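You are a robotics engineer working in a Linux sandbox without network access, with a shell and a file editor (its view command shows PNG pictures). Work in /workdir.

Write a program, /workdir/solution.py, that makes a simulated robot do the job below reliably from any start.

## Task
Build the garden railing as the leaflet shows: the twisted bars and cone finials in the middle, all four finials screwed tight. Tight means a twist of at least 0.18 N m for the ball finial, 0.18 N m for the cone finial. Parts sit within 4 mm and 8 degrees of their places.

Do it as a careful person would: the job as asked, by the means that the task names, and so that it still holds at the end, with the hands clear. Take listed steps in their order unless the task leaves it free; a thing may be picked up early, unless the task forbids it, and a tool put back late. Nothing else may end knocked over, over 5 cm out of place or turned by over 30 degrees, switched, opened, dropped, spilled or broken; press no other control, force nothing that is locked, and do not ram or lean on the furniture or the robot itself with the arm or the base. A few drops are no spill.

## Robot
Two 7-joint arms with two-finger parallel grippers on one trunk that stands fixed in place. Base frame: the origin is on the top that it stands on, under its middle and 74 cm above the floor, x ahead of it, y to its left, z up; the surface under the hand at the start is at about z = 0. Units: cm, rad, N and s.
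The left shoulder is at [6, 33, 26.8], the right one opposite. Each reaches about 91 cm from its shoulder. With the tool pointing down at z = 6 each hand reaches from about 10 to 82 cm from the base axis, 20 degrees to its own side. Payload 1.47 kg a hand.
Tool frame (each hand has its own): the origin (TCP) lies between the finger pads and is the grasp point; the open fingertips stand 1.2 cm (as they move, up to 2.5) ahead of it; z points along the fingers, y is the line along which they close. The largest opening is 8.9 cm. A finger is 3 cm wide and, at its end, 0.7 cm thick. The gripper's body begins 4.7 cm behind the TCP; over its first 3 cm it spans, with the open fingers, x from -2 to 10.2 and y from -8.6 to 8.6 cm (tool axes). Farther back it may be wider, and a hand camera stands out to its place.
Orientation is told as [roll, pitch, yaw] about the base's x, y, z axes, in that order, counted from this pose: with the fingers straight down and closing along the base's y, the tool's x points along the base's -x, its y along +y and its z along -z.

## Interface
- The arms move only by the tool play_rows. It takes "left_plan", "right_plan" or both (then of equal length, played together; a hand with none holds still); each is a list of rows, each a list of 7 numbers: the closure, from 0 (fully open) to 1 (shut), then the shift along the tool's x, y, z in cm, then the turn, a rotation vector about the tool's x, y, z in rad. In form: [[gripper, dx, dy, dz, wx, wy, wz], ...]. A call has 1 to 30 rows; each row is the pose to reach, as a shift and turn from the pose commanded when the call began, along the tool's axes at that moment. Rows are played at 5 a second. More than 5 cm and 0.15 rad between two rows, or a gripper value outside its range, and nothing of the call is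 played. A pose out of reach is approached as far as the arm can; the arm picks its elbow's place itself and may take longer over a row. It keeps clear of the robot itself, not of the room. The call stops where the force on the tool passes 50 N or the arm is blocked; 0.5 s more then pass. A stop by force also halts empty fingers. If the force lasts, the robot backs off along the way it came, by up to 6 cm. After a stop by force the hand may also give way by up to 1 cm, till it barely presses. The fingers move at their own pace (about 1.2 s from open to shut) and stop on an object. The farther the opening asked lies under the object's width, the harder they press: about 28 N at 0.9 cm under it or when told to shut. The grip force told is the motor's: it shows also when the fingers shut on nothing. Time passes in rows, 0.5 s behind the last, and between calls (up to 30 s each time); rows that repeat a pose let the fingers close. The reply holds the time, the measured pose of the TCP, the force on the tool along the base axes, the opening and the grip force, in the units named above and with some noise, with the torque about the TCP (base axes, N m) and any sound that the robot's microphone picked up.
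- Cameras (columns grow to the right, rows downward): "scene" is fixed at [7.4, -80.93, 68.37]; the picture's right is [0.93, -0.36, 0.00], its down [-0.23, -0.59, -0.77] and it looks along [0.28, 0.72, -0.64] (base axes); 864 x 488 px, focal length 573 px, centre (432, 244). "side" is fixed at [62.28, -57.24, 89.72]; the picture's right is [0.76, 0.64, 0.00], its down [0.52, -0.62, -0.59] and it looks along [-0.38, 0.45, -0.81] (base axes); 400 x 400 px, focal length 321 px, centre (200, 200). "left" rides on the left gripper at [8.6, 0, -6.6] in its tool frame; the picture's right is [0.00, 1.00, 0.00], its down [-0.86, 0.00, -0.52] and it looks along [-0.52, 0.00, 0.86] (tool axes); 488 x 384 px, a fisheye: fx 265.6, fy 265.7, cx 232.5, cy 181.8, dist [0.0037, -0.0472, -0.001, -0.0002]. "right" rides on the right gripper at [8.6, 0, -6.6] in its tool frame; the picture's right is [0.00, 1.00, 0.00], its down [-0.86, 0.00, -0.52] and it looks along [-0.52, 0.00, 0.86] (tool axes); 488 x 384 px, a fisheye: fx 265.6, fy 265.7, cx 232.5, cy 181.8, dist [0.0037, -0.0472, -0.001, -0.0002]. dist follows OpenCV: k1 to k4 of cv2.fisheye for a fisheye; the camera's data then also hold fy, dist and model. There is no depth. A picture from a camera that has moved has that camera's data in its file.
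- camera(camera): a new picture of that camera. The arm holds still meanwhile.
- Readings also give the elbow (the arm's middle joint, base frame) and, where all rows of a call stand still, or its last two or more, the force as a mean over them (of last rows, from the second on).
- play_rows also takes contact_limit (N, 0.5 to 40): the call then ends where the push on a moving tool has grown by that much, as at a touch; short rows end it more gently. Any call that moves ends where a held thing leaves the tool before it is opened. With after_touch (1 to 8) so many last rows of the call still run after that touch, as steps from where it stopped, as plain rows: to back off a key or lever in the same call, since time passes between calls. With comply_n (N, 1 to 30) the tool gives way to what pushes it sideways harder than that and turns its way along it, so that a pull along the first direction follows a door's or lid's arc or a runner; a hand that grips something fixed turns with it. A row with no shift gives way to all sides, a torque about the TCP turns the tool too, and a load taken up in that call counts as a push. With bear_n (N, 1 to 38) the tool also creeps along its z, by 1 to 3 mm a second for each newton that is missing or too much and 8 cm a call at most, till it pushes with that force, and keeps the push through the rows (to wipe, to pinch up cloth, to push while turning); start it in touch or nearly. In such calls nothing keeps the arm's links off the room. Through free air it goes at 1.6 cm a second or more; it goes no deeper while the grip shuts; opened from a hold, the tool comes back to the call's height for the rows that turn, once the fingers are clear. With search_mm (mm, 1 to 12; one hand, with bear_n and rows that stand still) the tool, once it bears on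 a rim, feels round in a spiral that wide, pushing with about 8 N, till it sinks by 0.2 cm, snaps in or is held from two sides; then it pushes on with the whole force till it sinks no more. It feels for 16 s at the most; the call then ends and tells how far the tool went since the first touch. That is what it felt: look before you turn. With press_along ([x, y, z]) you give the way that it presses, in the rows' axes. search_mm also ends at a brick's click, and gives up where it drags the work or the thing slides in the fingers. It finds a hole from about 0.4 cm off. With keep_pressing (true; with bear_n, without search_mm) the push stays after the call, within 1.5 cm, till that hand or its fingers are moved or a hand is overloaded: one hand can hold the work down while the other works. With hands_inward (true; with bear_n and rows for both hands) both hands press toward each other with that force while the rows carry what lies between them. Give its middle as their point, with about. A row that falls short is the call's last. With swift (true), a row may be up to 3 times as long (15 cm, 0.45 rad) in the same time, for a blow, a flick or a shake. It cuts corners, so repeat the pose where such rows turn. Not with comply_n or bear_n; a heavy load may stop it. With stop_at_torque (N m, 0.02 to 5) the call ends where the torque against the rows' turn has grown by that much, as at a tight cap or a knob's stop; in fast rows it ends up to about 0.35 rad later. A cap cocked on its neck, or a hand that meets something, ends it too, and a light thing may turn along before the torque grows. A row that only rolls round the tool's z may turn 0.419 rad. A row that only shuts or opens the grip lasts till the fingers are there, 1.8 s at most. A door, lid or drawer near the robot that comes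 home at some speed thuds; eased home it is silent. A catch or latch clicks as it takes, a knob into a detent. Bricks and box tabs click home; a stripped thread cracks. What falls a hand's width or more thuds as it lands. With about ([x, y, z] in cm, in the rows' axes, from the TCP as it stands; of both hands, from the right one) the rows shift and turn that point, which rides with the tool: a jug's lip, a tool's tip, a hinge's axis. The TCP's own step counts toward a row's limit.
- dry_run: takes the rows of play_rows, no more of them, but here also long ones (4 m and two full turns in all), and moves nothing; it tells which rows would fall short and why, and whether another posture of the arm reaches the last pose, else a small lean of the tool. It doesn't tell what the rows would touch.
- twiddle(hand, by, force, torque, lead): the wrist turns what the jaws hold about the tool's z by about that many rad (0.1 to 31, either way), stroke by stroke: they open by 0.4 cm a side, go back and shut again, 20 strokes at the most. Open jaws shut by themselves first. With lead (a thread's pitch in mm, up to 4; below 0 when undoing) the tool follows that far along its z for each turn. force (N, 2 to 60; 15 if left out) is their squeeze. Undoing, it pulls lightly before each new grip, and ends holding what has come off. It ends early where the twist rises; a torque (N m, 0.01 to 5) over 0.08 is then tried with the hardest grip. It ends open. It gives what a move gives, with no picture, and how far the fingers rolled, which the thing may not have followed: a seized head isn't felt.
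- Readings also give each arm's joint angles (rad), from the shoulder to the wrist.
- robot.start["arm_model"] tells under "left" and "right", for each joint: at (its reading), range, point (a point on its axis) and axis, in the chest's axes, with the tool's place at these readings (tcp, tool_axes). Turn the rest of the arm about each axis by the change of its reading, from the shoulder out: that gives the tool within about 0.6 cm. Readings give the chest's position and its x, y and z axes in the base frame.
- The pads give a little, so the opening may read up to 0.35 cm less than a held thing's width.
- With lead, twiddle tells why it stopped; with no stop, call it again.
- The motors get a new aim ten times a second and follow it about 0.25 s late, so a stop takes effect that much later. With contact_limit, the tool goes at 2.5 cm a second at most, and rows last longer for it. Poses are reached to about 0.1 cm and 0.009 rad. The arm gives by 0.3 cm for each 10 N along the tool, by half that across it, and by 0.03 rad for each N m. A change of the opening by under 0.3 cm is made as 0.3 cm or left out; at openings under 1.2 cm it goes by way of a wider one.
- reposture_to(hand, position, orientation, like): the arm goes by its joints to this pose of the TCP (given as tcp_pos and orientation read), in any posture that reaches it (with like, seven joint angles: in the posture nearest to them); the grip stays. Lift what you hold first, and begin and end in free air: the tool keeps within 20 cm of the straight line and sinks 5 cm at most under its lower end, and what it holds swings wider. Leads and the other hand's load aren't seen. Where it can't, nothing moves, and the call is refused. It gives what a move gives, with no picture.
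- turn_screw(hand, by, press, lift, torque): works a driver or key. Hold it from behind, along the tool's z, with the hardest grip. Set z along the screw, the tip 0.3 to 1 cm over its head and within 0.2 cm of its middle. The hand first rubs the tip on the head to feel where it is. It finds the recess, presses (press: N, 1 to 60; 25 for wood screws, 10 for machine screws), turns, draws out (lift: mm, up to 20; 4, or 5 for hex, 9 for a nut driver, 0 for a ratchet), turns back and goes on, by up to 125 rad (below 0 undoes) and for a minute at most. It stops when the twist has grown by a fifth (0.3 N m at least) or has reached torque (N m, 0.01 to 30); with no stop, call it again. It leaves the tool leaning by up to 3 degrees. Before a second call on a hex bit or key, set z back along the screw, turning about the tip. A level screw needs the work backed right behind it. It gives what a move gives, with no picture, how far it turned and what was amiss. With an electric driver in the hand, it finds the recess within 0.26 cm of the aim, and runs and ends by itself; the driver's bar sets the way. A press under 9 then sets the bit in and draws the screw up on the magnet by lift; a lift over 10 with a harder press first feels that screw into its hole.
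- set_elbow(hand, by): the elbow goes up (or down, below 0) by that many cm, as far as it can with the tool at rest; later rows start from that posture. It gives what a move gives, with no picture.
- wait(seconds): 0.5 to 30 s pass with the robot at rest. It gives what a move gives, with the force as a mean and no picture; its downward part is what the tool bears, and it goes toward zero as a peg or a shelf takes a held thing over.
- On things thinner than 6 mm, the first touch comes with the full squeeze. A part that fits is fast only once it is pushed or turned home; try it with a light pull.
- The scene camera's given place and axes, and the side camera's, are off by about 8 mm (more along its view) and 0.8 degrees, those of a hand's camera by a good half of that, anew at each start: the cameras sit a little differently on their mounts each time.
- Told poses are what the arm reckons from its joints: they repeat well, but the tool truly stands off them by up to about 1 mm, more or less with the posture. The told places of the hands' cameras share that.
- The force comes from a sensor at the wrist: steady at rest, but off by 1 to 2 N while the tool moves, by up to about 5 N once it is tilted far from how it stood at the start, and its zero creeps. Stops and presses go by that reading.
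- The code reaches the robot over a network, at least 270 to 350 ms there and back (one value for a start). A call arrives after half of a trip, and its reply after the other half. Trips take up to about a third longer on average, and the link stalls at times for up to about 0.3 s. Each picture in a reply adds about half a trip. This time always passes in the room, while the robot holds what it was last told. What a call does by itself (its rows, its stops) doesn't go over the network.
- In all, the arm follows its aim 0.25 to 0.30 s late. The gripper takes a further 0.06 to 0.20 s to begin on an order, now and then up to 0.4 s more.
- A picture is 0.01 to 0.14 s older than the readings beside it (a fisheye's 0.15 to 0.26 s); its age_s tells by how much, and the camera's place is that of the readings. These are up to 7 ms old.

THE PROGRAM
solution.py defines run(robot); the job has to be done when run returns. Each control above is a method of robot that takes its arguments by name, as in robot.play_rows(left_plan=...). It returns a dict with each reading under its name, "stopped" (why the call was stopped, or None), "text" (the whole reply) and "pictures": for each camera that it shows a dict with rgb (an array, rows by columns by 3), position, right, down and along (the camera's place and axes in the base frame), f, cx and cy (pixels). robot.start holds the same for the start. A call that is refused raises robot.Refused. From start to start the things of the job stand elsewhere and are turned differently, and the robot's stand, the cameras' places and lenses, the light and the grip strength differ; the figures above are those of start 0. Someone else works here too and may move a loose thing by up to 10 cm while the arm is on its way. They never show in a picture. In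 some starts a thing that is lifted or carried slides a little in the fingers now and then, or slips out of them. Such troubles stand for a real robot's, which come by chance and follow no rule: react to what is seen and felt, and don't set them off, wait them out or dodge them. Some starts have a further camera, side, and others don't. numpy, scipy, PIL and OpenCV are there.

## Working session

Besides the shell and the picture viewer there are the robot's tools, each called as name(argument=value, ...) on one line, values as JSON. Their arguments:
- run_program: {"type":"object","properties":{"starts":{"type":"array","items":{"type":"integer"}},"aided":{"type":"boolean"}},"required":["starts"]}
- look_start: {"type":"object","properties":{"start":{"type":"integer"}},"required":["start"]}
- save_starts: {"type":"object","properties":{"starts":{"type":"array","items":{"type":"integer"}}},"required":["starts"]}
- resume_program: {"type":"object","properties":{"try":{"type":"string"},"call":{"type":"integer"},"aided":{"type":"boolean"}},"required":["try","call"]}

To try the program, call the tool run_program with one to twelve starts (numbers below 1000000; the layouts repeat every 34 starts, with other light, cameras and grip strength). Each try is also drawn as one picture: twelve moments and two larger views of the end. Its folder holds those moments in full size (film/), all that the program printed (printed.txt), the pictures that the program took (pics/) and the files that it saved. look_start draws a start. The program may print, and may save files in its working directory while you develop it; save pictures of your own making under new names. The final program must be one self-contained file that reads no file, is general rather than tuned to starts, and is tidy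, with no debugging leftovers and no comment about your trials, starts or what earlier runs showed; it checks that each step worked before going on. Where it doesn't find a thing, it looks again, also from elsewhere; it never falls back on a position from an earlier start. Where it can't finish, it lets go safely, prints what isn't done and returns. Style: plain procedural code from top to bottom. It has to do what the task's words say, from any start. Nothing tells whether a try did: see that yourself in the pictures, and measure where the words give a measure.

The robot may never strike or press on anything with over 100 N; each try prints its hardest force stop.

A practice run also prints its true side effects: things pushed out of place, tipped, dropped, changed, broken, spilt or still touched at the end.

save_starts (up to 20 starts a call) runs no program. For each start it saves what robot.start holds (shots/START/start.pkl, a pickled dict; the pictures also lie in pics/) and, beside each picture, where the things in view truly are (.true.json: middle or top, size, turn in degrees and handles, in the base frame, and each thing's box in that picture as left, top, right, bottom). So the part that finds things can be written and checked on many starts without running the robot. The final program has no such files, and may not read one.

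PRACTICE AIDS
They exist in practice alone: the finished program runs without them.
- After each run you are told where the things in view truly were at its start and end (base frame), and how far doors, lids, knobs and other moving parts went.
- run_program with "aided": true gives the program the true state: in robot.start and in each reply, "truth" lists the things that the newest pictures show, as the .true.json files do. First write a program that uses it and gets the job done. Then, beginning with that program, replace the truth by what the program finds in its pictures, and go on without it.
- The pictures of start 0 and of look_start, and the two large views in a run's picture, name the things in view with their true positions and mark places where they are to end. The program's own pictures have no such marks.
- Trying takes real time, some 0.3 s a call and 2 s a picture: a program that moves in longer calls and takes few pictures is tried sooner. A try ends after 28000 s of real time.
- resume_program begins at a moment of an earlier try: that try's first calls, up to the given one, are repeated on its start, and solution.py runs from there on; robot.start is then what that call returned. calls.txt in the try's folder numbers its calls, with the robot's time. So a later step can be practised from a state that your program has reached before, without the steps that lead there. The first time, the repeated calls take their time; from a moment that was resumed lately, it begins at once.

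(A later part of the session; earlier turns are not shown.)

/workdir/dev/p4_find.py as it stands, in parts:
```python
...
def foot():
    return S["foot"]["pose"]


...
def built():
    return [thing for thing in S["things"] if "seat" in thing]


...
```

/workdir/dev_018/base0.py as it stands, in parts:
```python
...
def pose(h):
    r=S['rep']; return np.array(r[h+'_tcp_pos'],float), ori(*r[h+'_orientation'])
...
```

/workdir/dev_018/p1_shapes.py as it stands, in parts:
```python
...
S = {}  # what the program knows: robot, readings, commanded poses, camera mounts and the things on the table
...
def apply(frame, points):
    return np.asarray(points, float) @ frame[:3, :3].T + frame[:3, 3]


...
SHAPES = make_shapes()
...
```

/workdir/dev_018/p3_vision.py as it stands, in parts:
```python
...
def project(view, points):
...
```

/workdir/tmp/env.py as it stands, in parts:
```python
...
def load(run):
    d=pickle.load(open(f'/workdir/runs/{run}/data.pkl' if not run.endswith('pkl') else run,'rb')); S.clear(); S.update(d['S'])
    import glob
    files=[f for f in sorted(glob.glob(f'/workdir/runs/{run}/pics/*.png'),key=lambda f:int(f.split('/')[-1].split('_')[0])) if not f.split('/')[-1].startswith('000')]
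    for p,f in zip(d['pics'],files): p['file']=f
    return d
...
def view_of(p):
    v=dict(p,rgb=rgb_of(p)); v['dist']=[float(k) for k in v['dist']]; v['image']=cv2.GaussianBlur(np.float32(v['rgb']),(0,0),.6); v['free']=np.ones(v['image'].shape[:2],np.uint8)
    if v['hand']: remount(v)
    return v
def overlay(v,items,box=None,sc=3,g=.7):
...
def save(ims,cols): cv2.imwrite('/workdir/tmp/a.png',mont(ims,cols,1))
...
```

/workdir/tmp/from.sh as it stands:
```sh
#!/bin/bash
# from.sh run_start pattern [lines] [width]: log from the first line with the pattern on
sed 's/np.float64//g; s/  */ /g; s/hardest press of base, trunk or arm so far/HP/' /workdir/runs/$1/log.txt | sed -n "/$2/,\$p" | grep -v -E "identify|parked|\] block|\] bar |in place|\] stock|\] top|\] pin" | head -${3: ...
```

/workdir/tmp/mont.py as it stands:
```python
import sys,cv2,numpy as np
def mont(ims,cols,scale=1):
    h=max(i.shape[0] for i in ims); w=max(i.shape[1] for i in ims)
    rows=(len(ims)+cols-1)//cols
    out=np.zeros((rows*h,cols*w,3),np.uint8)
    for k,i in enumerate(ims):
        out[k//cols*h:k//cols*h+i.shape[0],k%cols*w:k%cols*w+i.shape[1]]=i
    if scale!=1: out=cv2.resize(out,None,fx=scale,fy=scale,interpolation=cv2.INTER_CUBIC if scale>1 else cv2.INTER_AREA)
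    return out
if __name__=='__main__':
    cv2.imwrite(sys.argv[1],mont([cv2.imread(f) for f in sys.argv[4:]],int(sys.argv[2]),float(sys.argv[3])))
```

```bash
cd /workdir; for s in 245 246 247; do echo == $s; tmp/from.sh 019_start$s "PLAN ball" 500 200 | grep -E "PLAN|twiddle.*stopped|press|ASTRAY|\] in |gauge|bad grip|TRUE.* 2[0-9]\.[0-9]\] \[" | sed 's/F \[[^]]*\]//; s/HP[^f]*//' | cut -c1-135 | head -64; done
```

```text
== 245
[1743 p134] PLAN ball -12.0 right 4.9 0 [24.127 9.098 0. ] 0.0
[1785 p138] gauge 0.04 [-0.5 0. 1. ]
[1801 p140] TRUE ball finial [22.1, -38.9, 22.5] [20.4, 24.5] 97.0 2
[1803 p140] in 0.01 [22.14, -38.93, 24.63] [-0.003, -0.003, 3.079]  gap 2.6
[1812 p140] press 19.99 [22.04, -38.94, 24.41] [0.002, 0.0, 3.079]  gap 2.6 the right tool went since the first touch: [-0.13, 0.02, -0
[2010 p140] twiddle [21.91, -38.93, 24.35] [-0.003, 0.002, 1.73]  gap 4.05 fingers rolled: 1.082 strokes: 3 stopped: the twist at the w
[2028 p140] twiddle [21.83, -38.95, 24.39] [-0.002, 0.002, 3.014]  gap 3.92 fingers rolled: 0.017 strokes: 2 stopped: the twist at the 
[2032 p141] TRUE ball finial [21.9, -38.9, 21.3] [19.3, 23.2] 66.0 0
[2032 p141] PLAN ball 12.0 right 4.7 0 [14.676 9.194 0. ] 0.0
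[2073 p145] gauge 0.23 [-0.5 -0.3 0.9]
[2089 p147] TRUE ball finial [23.7, -15.0, 22.9] [20.4, 25.5] -41.0 26
[2089 p147] in 0.47 [23.91, -15.11, 25.28] [-0.003, -0.009, 3.079]  gap 2.55
[2107 p149] gauge -0.1 [-0.4 -0.1 0.8]
[2122 p151] TRUE ball finial [23.5, -15.1, 23.0] [20.6, 25.4] -42.0 19
[2122 p151] in 0.53 [23.18, -15.06, 25.27] [0.0, 0.293, 3.074]  gap 2.52
[2141 p153] gauge -0.28 [-0.4 0.1 0.6]
[2157 p155] TRUE ball finial [23.2, -15.1, 22.9] [20.4, 25.5] -43.0 23
[2157 p155] in 0.61 [22.59, -15.06, 24.95] [-0.005, 0.538, 3.075]  gap 2.52
[2177 p157] gauge 0.63 [-0.3 0.2 0.9]
[2192 p159] TRUE ball finial [23.3, -15.2, 22.7] [20.2, 25.1] -42.0 19
[2194 p159] in 0.03 [22.5, -15.21, 24.4] [0.002, 0.621, 3.08]  gap 2.52
[2212 p159] press 19.98 [22.97, -15.74, 24.14] [0.002, 0.625, 3.074]  gap 2.52 the right tool went since the first touch: [0.47, -0.53,
[2239 p159] twiddle [21.75, -15.41, 23.56] [0.431, 0.459, -2.416]  gap 0.0 heard: thud fingers rolled: 2.443 strokes: 2 stopped: the gr
[2291 p171] PLAN ball 12.0 left -2.2 5.0 stop rough [ 21.315 -18.136 3.443] 2.47
[2327 p173] ASTRAY there is no way for the ball finial
[2390 p183] PLAN ball 12.0 left 0.4 2.9 stop rough [ 21.055 -16.731 2.834] 2.2
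[2409 p183] PLAN ball 12.0 left -3.1 6.2 stop rough [ 21.055 -16.731 2.834] 2.2
[2475 p187] ASTRAY the ball finial is not where it was put
[2518 p197] PLAN ball 12.0 left 2.6 0 stop [20.701 1.072 1.219] 1.52
[2566 p199] PLAN ball 12.0 left 5.1 0 [18. 2.5 0. ] 0.0
[2609 p203] gauge 0.2 [-0.6 -0.1 1.2]
[2625 p205] TRUE ball finial [23.8, -14.2, 22.7] [20.2, 25.2] 120.0 23
[2628 p205] in -0.05 [24.07, -14.22, 24.72] [0.003, 0.004, 3.074]  gap 2.67
[2643 p205] press 19.70 [24.25, -14.55, 24.27] [-0.011, 0.007, 3.064]  gap 2.65 the left tool went since the first touch: [0.15, -0.31,
[2665 p205] twiddle [23.64, -14.16, 24.05] [-0.007, 0.003, 2.368]  gap 0.0 heard: thud fingers rolled: 3.84 strokes: 2 stopped: the gri
[2670 p206] TRUE ball finial [21.9, -38.0, 21.3] [19.3, 23.2] 66.0 0
[2675 p207] TRUE ball finial [21.9, -38.0, 21.3] [19.3, 23.2] 66.0 0
[2715 p217] PLAN ball 12.0 left 2.6 0 stop [39.606 -5.71 1.219] 1.52
[2764 p219] PLAN ball 12.0 left 5.1 0 [42. -9.5 0. ] 0.0
[2803 p223] gauge 0.24 [-1. -0.3 0.2]
[2819 p225] TRUE ball finial [23.9, -14.1, 22.8] [20.3, 25.2] -24.0 23
[2821 p225] in -0.02 [24.03, -14.16, 24.75] [0.007, -0.002, 3.072]  gap 2.67
[2839 p225] press 19.55 [24.71, -14.41, 24.12] [-0.007, 0.005, 3.093]  gap 2.65 the left tool went since the first touch: [0.67, -0.26,
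[2859 p225] twiddle [23.59, -13.98, 24.03] [-0.009, -0.004, -0.232]  gap 0.0 heard: thud fingers rolled: 3.142 strokes: 2 stopped: the 
[2916 p237] PLAN ball 12.0 right -0.6 4.2 stop rough [ 16.528 -14.577 1.219] 1.52
== 246
[1703 p119] PLAN ball -12.0 right 2.6 1.2 stop [18.637 21.781 0. ] 0.0
[1752 p121] PLAN ball -12.0 right 4.1 0 [22. 12. 0.] 0.0
[1797 p125] gauge 0.16 [-0.5 0.7 1. ]
[1813 p127] TRUE ball finial [12.5, -1.7, 22.9] [20.4, 25.3] 167.0 25
[1815 p127] in 0.19 [12.57, -1.33, 24.93] [0.009, -0.006, -1.511]  gap 2.52
[1833 p127] press 19.55 [12.42, -1.24, 24.09] [-0.004, 0.002, -1.45]  gap 2.52 the right tool went since the first touch: [-0.14, 0.03,
[1856 p127] twiddle [12.34, -2.01, 24.06] [-0.014, -0.005, -2.325]  gap 0.0 heard: thud fingers rolled: 4.014 strokes: 2 stopped: the g
[1916 p139] PLAN ball -12.0 left 2.1 1.0 stop rough [13.235 24.964 0. ] 0.0
[1999 p143] PLAN ball -12.0 right 4.2 0 [18.19 15.915 0. ] 0.0
[2049 p147] gauge 0.13 [-0.8 0.5 1.2]
[2065 p149] TRUE ball finial [12.5, -1.7, 22.9] [20.3, 25.4] 55.0 25
[2066 p149] in 0.27 [12.48, -1.33, 25.06] [0.017, 0.002, -1.512]  gap 2.57
[2072 p149] press 19.70 [12.51, -1.08, 24.29] [0.009, 0.005, -1.512]  gap 2.52 the right tool went since the first touch: [0.05, 0.21, 
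[2094 p149] twiddle [12.51, -1.76, 24.1] [-0.002, 0.01, -2.389]  gap 0.0 heard: thud fingers rolled: 4.014 strokes: 2 stopped: the grip
[2156 p161] PLAN ball -12.0 right 1.1 2.0 stop rough [ 8.582 -13.341 1.219] 1.52
[2250 p165] PLAN ball -12.0 right 2.6 0 stop [ 41.336 -18.074 1.219] 1.52
[2307 p167] PLAN ball -12.0 right 5.1 0 [ 42. -20. 0.] 0.0
[2346 p171] gauge 0.2 [-1.5 0.4 1.6]
[2363 p173] TRUE ball finial [12.4, -1.7, 23.0] [20.4, 25.5] -30.0 24
[2363 p173] in 0.48 [12.39, -1.28, 25.29] [0.005, 0.002, -1.512]  gap 2.69
[2382 p175] gauge -0.01 [-1.2 1. 1.8]
[2398 p177] TRUE ball finial [12.5, -1.7, 22.8] [20.2, 25.4] -28.0 31
[2400 p177] in 0.16 [12.48, -1.22, 24.96] [0.006, -0.001, -1.508]  gap 2.69
[2409 p177] press 19.49 [12.44, -1.2, 24.08] [-0.004, -0.009, -1.477]  gap 2.69 the right tool went since the first touch: [-0.08, -0.0
[2432 p177] twiddle [12.36, -1.15, 24.04] [-0.002, 0.003, -2.349]  gap 0.0 heard: thud fingers rolled: 4.014 strokes: 2 stopped: the gr
[2492 p189] PLAN ball -12.0 right 1.1 0.0 stop rough [ 24.599 -11.272 1.219] 1.52
[2575 p193] PLAN ball -12.0 right 2.4 0 stop [ 41.078 -18.288 1.219] 1.52
[2632 p195] PLAN ball -12.0 right 4.9 0 [ 42. -20. 0.] 0.0
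[2674 p199] gauge 0.15 [-1.3 0.5 1.9]
[2691 p201] TRUE ball finial [12.1, 1.2, 22.7] [20.2, 25.2] 68.0 23
[2693 p201] in 0.02 [12.08, 1.54, 24.77] [0.012, -0.004, -1.623]  gap 2.69
[2711 p201] press 19.66 [12.29, 2.21, 24.21] [-0.009, 0.0, -1.576]  gap 2.64 the right tool went since the first touch: [0.21, 0.59, -0
[2732 p201] twiddle [12.55, 1.44, 24.0] [-0.005, 0.002, -1.407]  gap 0.0 heard: thud fingers rolled: 2.967 strokes: 2 stopped: the grip
[2799 p213] PLAN ball -12.0 left 2.6 0 stop [ 32.997 -13.606 1.219] 1.52
[2866 p215] PLAN ball -12.0 left 5.1 0 [ 42. -20. 0.] 0.0
[2913 p219] gauge 0.03 [ 0.7 -1.1 0.2]
[2931 p221] TRUE ball finial [12.0, 0.9, 23.0] [20.9, 25.0] 142.0 3
[2931 p221] in 0.76 [11.99, 1.14, 25.38] [-0.017, -0.002, 1.524]  gap 2.69
[2950 p223] gauge 0.03 [ 0.6 -0.5 0.5]
[2966 p225] TRUE ball finial [12.1, 0.9, 22.5] [20.4, 24.6] 143.0 5
[2966 p225] in 0.26 [12.02, 1.13, 24.91] [-0.021, 0.005, 1.531]  gap 2.69
[2985 p227] gauge 0.01 [ 0.4 -1.1 0.3]
[3002 p229] TRUE ball finial [12.1, 0.9, 22.7] [20.6, 24.8] 143.0 4
[3002 p229] in 0.44 [12.01, 1.11, 25.1] [-0.018, 0.0, 1.531]  gap 2.69
[3020 p231] gauge 0.02 [ 0.2 -0.8 -0.2]
[3039 p233] TRUE ball finial [12.0, 0.8, 22.6] [20.5, 24.7] 143.0 4
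[3041 p233] in 0.11 [12.02, 0.98, 24.79] [-0.023, -0.006, 1.524]  gap 2.69
[3057 p233] press 19.91 [12.04, 1.14, 24.39] [-0.026, 0.0, 1.526]  gap 2.64 the left tool went since the first touch: [0.07, 0.16, -0.2
[3244 p233] twiddle [12.04, 1.14, 24.31] [-0.004, 0.002, 0.108]  gap 4.11 fingers rolled: 1.082 strokes: 3 stopped: the twist at the wr
[3262 p233] twiddle [12.11, 1.22, 24.35] [-0.002, 0.002, 1.382]  gap 4.0 fingers rolled: 0.017 strokes: 2 stopped: the twist at the wri
[3272 p234] TRUE ball finial [12.1, 1.0, 21.3] [19.3, 23.2] 117.0 0
[3272 p234] PLAN ball 12.0 left 0.2 3.0 stop rough [14.708 -7.524 1.219] 1.52
== 247
[2492 p208] PLAN ball -12.0 right 1.1 0.0 stop rough [20.558 17.288 1.219] 1.52
[2571 p212] PLAN ball -12.0 left 2.6 0 stop [ 35.741 -13.984 1.219] 1.52
[2622 p214] PLAN ball -12.0 left 5.0 0 [30. 13. 0.] 0.0
[2636 p216] bad grip [29.71, 12.97, 6.25] [-0.001, 0.0, 2.618]  gap 5.36 stops so far: 1, the hardest at 50 N
[2639 p216] ASTRAY the ball finial cannot be gripped as planned
[2687 p226] PLAN ball -12.0 left 4.1 0 [29.784 12.983 0. ] 0.0
[2736 p230] gauge 0.03 [ 0. -0.6 0.2]
[2752 p232] TRUE ball finial [20.4, -1.0, 22.6] [20.6, 24.6] 0.0 1
[2752 p232] in 0.36 [20.4, -0.97, 24.94] [-0.012, -0.002, 1.625]  gap 2.64 stops so far: 1, the hardest at 50 N
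[2770 p234] gauge 0.01 [ 0. -0.9 0.4]
[2786 p236] TRUE ball finial [20.4, -1.2, 22.6] [20.6, 24.6] 0.0 1
[2789 p236] in 0.02 [20.39, -1.08, 24.61] [-0.019, -0.004, 1.625]  gap 2.64 stops so far: 1, the hardest at 50 N
[2806 p236] press 20.18 [20.38, -1.32, 24.57] [-0.017, -0.002, 1.644]  gap 2.64 the left tool went since the first touch: [0.01, -0.23,
[2822 p238] TRUE ball finial [20.4, -1.1, 22.5] [20.4, 24.5] 0.0 4
[2824 p238] in -0.04 [20.42, -1.15, 24.54] [-0.009, -0.04, 1.621]  gap 2.64 stops so far: 1, the hardest at 50 N
[2841 p238] press 19.99 [20.34, -0.99, 24.37] [-0.016, -0.042, 1.585]  gap 2.64 the left tool went since the first touch: [-0.07, 0.14,
[3050 p238] twiddle [20.32, -0.74, 24.31] [0.002, 0.002, 1.856]  gap 3.96 stops so far: 1, the hardest at 50 N fingers rolled: 0.541 st
[3065 p238] twiddle [20.34, -0.71, 24.45] [0.0, 0.002, 1.463]  gap 3.87 stops so far: 1, the hardest at 50 N fingers rolled: 0.017 stro
[3070 p239] TRUE ball finial [20.3, -0.8, 21.3] [19.3, 23.2] -25.0 0
[3070 p239] PLAN ball 12.0 left 1.1 0.0 stop rough [46.685 15.281 1.219] 1.52
```

```bash
cd /workdir; cat > tmp/sc.py <<'E'
exec(open('/workdir/tmp/env.py').read())
ims=[]
for run in ('019_start240','019_start249','019_start246'):
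    d=load(run)
    for i,p in enumerate(d['pics']):
        if p['label']=='check ball' and len(ims)<6:
            S['mount'][p['hand']]=p['mount']; v=view_of(p)
            B=[t for t in built() if t['kind']=='ball']; x=-12
            T=[t for t in p['truth'] if t['name']=='ball finial' and abs(t['centre'][2]-21.3)<.2]
            if not T: continue
            f=foot()@pose((x,0,19.3)); c=project(v,apply(foot(),[(x*1.1,0,21)]))[0].astype(int)
            box=(c[0]-50,c[1]-45,c[0]+50,c[1]+45)
            if min(box)<0: continue
            ims+=[overlay(v,[],box,5,.6),overlay(v,[(SHAPES['ball'],f),(SHAPES['scrolled'],foot()@pose((0,0,18.5)))],box,5,.6)]; break
save(ims,2)
E
python tmp/sc.py
```

```text
(no output)
```

```bash
cd /workdir; ls; ls dev; wc -l dev/*.py; cat dev/build.sh
```

```text
data
dev
dev_016
dev_017
dev_018
pics
runs
shots
solution.py
start0
tmp
base0.py
base1.py
build.sh
e1.py
e10.py
e2.py
e3.py
e4.py
e5.py
e6.py
e7.py
e8.py
e9.py
exp_common.py
hooks.py
p1_shapes.py
p2_motion.py
p3_vision.py
p4_find.py
p5_steps.py
parts.txt
vis0.py
    26 dev/base0.py
    45 dev/base1.py
    43 dev/e1.py
    30 dev/e10.py
    49 dev/e2.py
    41 dev/e3.py
    19 dev/e4.py
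    49 dev/e5.py
    40 dev/e6.py
    40 dev/e7.py
    50 dev/e8.py
    44 dev/e9.py
    36 dev/exp_common.py
    41 dev/hooks.py
   227 dev/p1_shapes.py
   401 dev/p2_motion.py
   204 dev/p3_vision.py
   703 dev/p4_find.py
   793 dev/p5_steps.py
   106 dev/vis0.py
  2987 total
#!/bin/bash
cd /workdir/dev; cat p1_shapes.py p2_motion.py p3_vision.py hooks.py p4_find.py p5_steps.py "$@" > ../solution.py
```

```bash
cd /workdir; cat dev/p1_shapes.py
```

```text
"""Builds the garden railing of the leaflet with two arms and their hand cameras.

Order of work: twisted bars, plain bars, straight rail, knuckles, scrolled rail, cone finials, ball finials.
Every part is located by fitting its outline to pictures, measured again in the fingers, and checked in its place.
Lengths are in cm, angles in rad. A pose is a 4 x 4 matrix in the base frame.
"""
from itertools import permutations, product

import cv2
import numpy as np
from scipy.ndimage import map_coordinates
from scipy.spatial.transform import Rotation

HANDS = ("left", "right")
S = {}  # what the program knows: robot, readings, commanded poses, camera mounts and the things on the table


class Stuck(Exception):
    """A step cannot be done."""


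class Astray(Exception):
    """A thing is not where it was thought to be, or a move did not go as planned."""


# ---------------------------------------------------------------- poses

UP = np.array([0.0, 0.0, 1.0])
DOWNWARD = np.diag([-1.0, 1.0, -1.0])


def turn(vector):
    return cv2.Rodrigues(np.asarray(vector, float))[0]


def turn_vector(matrix):
    return Rotation.from_matrix(matrix).as_rotvec()


def pose(place=(0, 0, 0), axes=None):
    result = np.eye(4)
    result[:3, 3] = place
    if axes is not None:
        result[:3, :3] = axes
    return result


def flat_pose(x, y, z, yaw):
    return pose((x, y, z), turn((0, 0, yaw)))


def tool_pose(place, yaw, pitch=0.0, roll=0.0):
    return pose(place, turn((0, 0, yaw)) @ turn((0, pitch, 0)) @ turn((roll, 0, 0)) @ DOWNWARD)


def inverse(frame):
    return np.linalg.inv(frame)


def apply(frame, points):
    return np.asarray(points, float) @ frame[:3, :3].T + frame[:3, 3]


def shifted(frame, by):
    return pose(frame[:3, 3] + by, frame[:3, :3])


def raised(frame, by):
    return shifted(frame, UP * by)


def nudged(frame, six):
    """The frame, shifted along and turned about its own axes."""
    return frame @ pose(six[:3], turn(six[3:6]))


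def between(first, second, share):
    step = turn_vector(first[:3, :3].T @ second[:3, :3])
    return pose(first[:3, 3] * (1 - share) + second[:3, 3] * share, first[:3, :3] @ turn(step * share))


def apart(first, second):
    """Distance and angle between two poses."""
    return norm(first[:3, 3] - second[:3, 3]), norm(turn_vector(first[:3, :3].T @ second[:3, :3]))


def norm(vector):
    return float(np.linalg.norm(vector))


def wrap(angle, period=2 * np.pi):
    return (angle + period / 2) % period - period / 2


def spins(count):
    return np.arange(count) * 2 * np.pi / count


def heading(vector):
    return float(np.arctan2(vector[1], vector[0]))


def lean(frame):
    return float(np.arccos(np.clip(frame[2, 2], -1, 1)))


# ---------------------------------------------------------------- shapes of the parts

SOCKET_X = (-12.0, -4.0, 4.0, 12.0)
SOCKET_TOP, SOCKET_FLOOR = 4.6, 1.2
BAR_BODY, BAR_LENGTH, PIN_RADIUS = 13.5, 19.0, 0.4
RAIL_THICK, KNUCKLE_HIGH = 0.8, 3.0
BLOCK_X, BLOCK_TOP, BLOCK_FLOOR = (-7.5, -2.5, 2.5, 7.5), 4.0, 0.8
LEAFLET_SIDE = [(-9.5, 0.1), (9.1, 26.5), (9.3, 26.3)]
SCROLL = [(13.9, 0), (14.7, 0.2), (15.3, 0.75), (15.6, 1.6), (15.45, 2.4), (14.95, 2.95), (14.3, 3.17), (13.7, 2.95),
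          (13.3, 2.45), (13.2, 2)]
# Edge colours weigh the rise of R, G and B from a part to the wood round it, any change, and a change to a warmer hue.
IRON, COPPER, BRASS = (1, 0.3, -0.3, 0, 0), (-0.7, 1.2, 0.8, 0, 0), (0, -0.25, 1.6, 0, 0)
GLOSS, STEEL, MIRROR, HOLE = (0.2, 0.06, -0.06, 0, 0.48), (0, 0, 0, 1, 0), (0, 0, 0, 0, 0), (0.6, 0.7, 0.7, 0, 0)
BARS, RAILS, FINIALS = ("twisted", "plain"), ("straight", "scrolled"), ("cone", "ball")
PROFILES = {  # (radius, height) from the foot up
    "knuckle": [(0.91, 0), (1.12, 0.5), (1.28, 1), (1.35, 1.5), (1.28, 2), (1.12, 2.5), (0.91, 3)],
    "ball": [(1.15, 0), (1.15, 0.3), (0.72, 0.92), (0.7, 1.2), (0.88, 1.5), (1.13, 1.8), (1.31, 2.2), (1.35, 2.55),
             (1.28, 3), (1.11, 3.3), (0.86, 3.6), (0.52, 3.8), (0.1, 3.9)],
    "cone": [(1.15, 0), (1.15, 0.3), (0.72, 0.9), (0.71, 1.2), (0.92, 1.5), (1.18, 1.8), (1.29, 2.1), (1.27, 2.4),
             (1.08, 3), (0.9, 3.5), (0.13, 5.5)],
}


def rectangle(half_x, half_y, x=0.0, y=0.0):
    return [(x - half_x, y - half_y), (x + half_x, y - half_y), (x + half_x, y + half_y), (x - half_x, y + half_y)]


def circle(radius, count=24, x=0.0, y=0.0):
    return [(x + radius * np.cos(a), y + radius * np.sin(a)) for a in np.arange(count) * 2 * np.pi / count]


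def level(polygon, z):
    return np.array([[x, y, z] for x, y in polygon], float)


def prism(polygon, low, high):
    return np.vstack([level(polygon, low), level(polygon, high)])


def lathed(profile):
    return [np.vstack([level(circle(a[0]), a[1]), level(circle(b[0]), b[1])]) for a, b in zip(profile, profile[1:])]


def shape(solids, holes=(), colours=None, rim_colour=HOLE):
    """Convex solids with their edge colours, and holes as (rim, lower rim or None)."""
    pieces = [*solids, *[rim for hole in holes for rim in hole if rim is not None]]
    ends = np.cumsum([0] + [len(piece) for piece in pieces])
    index = iter(np.arange(a, b) for a, b in zip(ends, ends[1:]))
    colours = list(colours or [IRON] * len(solids)) + [rim_colour] * (len(pieces) - len(solids))
    return {"points": np.vstack(pieces), "solids": [next(index) for _ in solids],
            "holes": [[None if rim is None else next(index) for rim in hole] for hole in holes],
            "colours": np.repeat(np.float32(colours), np.diff(ends), axis=0)}


def joined(parts):
    """One shape from (shape, pose) pairs, without their holes."""
    return shape([apply(frame, model["points"][index]) for model, frame in parts for index in model["solids"]], (),
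                 [model["colours"][index[0]] for model, _ in parts for index in model["solids"]])


def make_shapes():
    feet = [prism([(x - 1.48, -5), (x, -6.77), (x + 1.48, -5), (x + 1.48, 5), (x, 6.77), (x - 1.48, 5)], 0, 0.9)
            for x in (-14.04, 14.04)]
    sockets = [prism(rectangle(1.3, 1.3, x), 2.6, SOCKET_TOP) for x in SOCKET_X]
    rail_holes = [(level(circle(0.48, 16, x), RAIL_THICK), level(circle(0.48, 16, x), 0)) for x in SOCKET_X]
    scrolls = [prism(SCROLL, -1.2, 1.2)[:, [0, 2, 1]] * (side, 1, 1) for side in (1, -1)]
    square = rectangle(0.6, 0.6)
    rings = [level(rectangle(0.53, 0.53), 4.2 + k / 2) @ turn((0, 0, k * np.pi / 8)).T for k in range(17)]
    twist = [prism(square, 0, 4.2), prism(square, 12.2, BAR_BODY), *[np.vstack(pair) for pair in zip(rings, rings[1:])]]
    pin = [prism(circle(PIN_RADIUS, 16), BAR_BODY, BAR_LENGTH - 1), prism(circle(PIN_RADIUS, 20), BAR_LENGTH - 1, BAR_LENGTH)]
    shapes = {
        "foot": shape([prism(rectangle(16, 1.6), 0.9, 2.6), *feet, *sockets],
                      [(level(rectangle(0.68, 0.68, x), SOCKET_TOP), None) for x in SOCKET_X]),
        "plain": shape([prism(square, 0, BAR_BODY), *pin], (), [IRON, MIRROR, STEEL]),
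        "twisted": shape([*twist, *pin], (), [IRON] * len(twist) + [MIRROR, STEEL]),
        "straight": shape([prism(rectangle(13.8, 1.2), 0, RAIL_THICK)], rail_holes, [GLOSS]),
        "scrolled": shape([prism(rectangle(13.9, 1.2), 0, RAIL_THICK), *scrolls], rail_holes, [GLOSS] * 3),
        "bar end": shape([prism(rectangle(0.57, 0.57), *span) for span in ((0, 3), (3, BAR_BODY))], (), [IRON, MIRROR]),
        "pin": shape(pin, [(level(circle(PIN_RADIUS, 20), BAR_LENGTH), None)], [MIRROR, STEEL], STEEL),
        "block": shape([prism(rectangle(10.5, 3.75), 0, BLOCK_TOP)], (), [STEEL]),
        "leaflet": shape([np.array([(x, y, z) for x in (-21, 21) for y, z in LEAFLET_SIDE])], (), [STEEL]),
    }
    for kind, profile in PROFILES.items():
        holes = [(level(circle(0.46), KNUCKLE_HIGH), None), (level(circle(0.46), 0)[::-1], None)] * (kind == "knuckle")
        shapes[kind] = shape(lathed(profile), holes, [COPPER if kind == "knuckle" else BRASS] * (len(profile) - 1))
    return shapes


SHAPES = make_shapes()
COUNTS = {"twisted": 2, "plain": 2, "straight": 1, "scrolled": 1, "knuckle": 4, "cone": 2, "ball": 2}
MIDDLES = {"foot": 0, "block": 0, "leaflet": 0, "twisted": 8, "plain": 8, "straight": 0.4, "scrolled": 0.4, "knuckle": 1.5, "ball": 2, "cone": 2.1}
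BOXES = {  # what the hands keep clear of: (middle, half sizes, rounding, and any roll) in the thing's own frame
    "foot": [((0, 0, 1.3), (16, 1.6, 1.3), 0), *[((x, 0, 0.45), (1.5, 6.6, 0.45), 0) for x in (-14, 14)],
             *[((x, 0, 3.6), (1.3, 1.3, 1), 0) for x in SOCKET_X]],
    **{kind: [((0, 0, 6.7), (0.1, 0.1, 6.1), 0.65), ((0, 0, 16), (0, 0, 2.65), 0.45)] for kind in BARS},
    "straight": [((0, 0, 0.4), (13.8, 1.2, 0.4), 0)],
    "scrolled": [((0, 0, 0.4), (14, 1.2, 0.4), 0), *[((x, 0, 1.6), (1.2, 1.2, 1.6), 0) for x in (-14.4, 14.4)]],
    "knuckle": [((0, 0, 1.5), (0, 0, 0.4), 1.35)],
    "ball": [((0, 0, 1.7), (0, 0, 0.9), 1.35)],
    "cone": [((0, 0, 1.6), (0, 0, 0.8), 1.3), ((0, 0, 4), (0, 0, 0.9), 0.7)],
    "block": [((0, 0, 2), (10.5, 3.75, 2), 0)],
    "rest": [((0, 0, 0.6), (8.6, 8.2, 0.6), 0)],
    "leaflet": [((0, 1.4, 12.2), (21.4, 16.2, 2), 0.15, 0.958), ((0, 5, 8), (21, 4.5, 8), 0.7)],
}


def tip_ahead(gap):
    """How far the fingertips stand ahead of the TCP at this opening."""
    return 5.5 * np.sqrt(1 - (gap / 11 - 0.16) ** 2) - 3.0


def finger_solids(gap):
    tip, inner = tip_ahead(gap), gap / 2
    finger = [prism(rectangle(1.5, 0.35, 0, inner + 0.35), tip - 1.6, tip),
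              prism(rectangle(1.5, 0.7, 0, inner + 0.7), tip - 4.5, tip - 1.6),
              np.vstack([level(rectangle(1.5, 1.0, 0, inner + 1.3), tip - 4.3),
                         level(rectangle(1.5, 2.0, 0, inner + 2.2), tip - 7.3)])]
    return [piece * (1, side, 1) for piece in finger for side in (1, -1)]


PALM = np.vstack([level(rectangle(2, 4.2), -4.7), level(rectangle(2.3, 5.2), -8), level(rectangle(3.7, 4.5), -13)])
```

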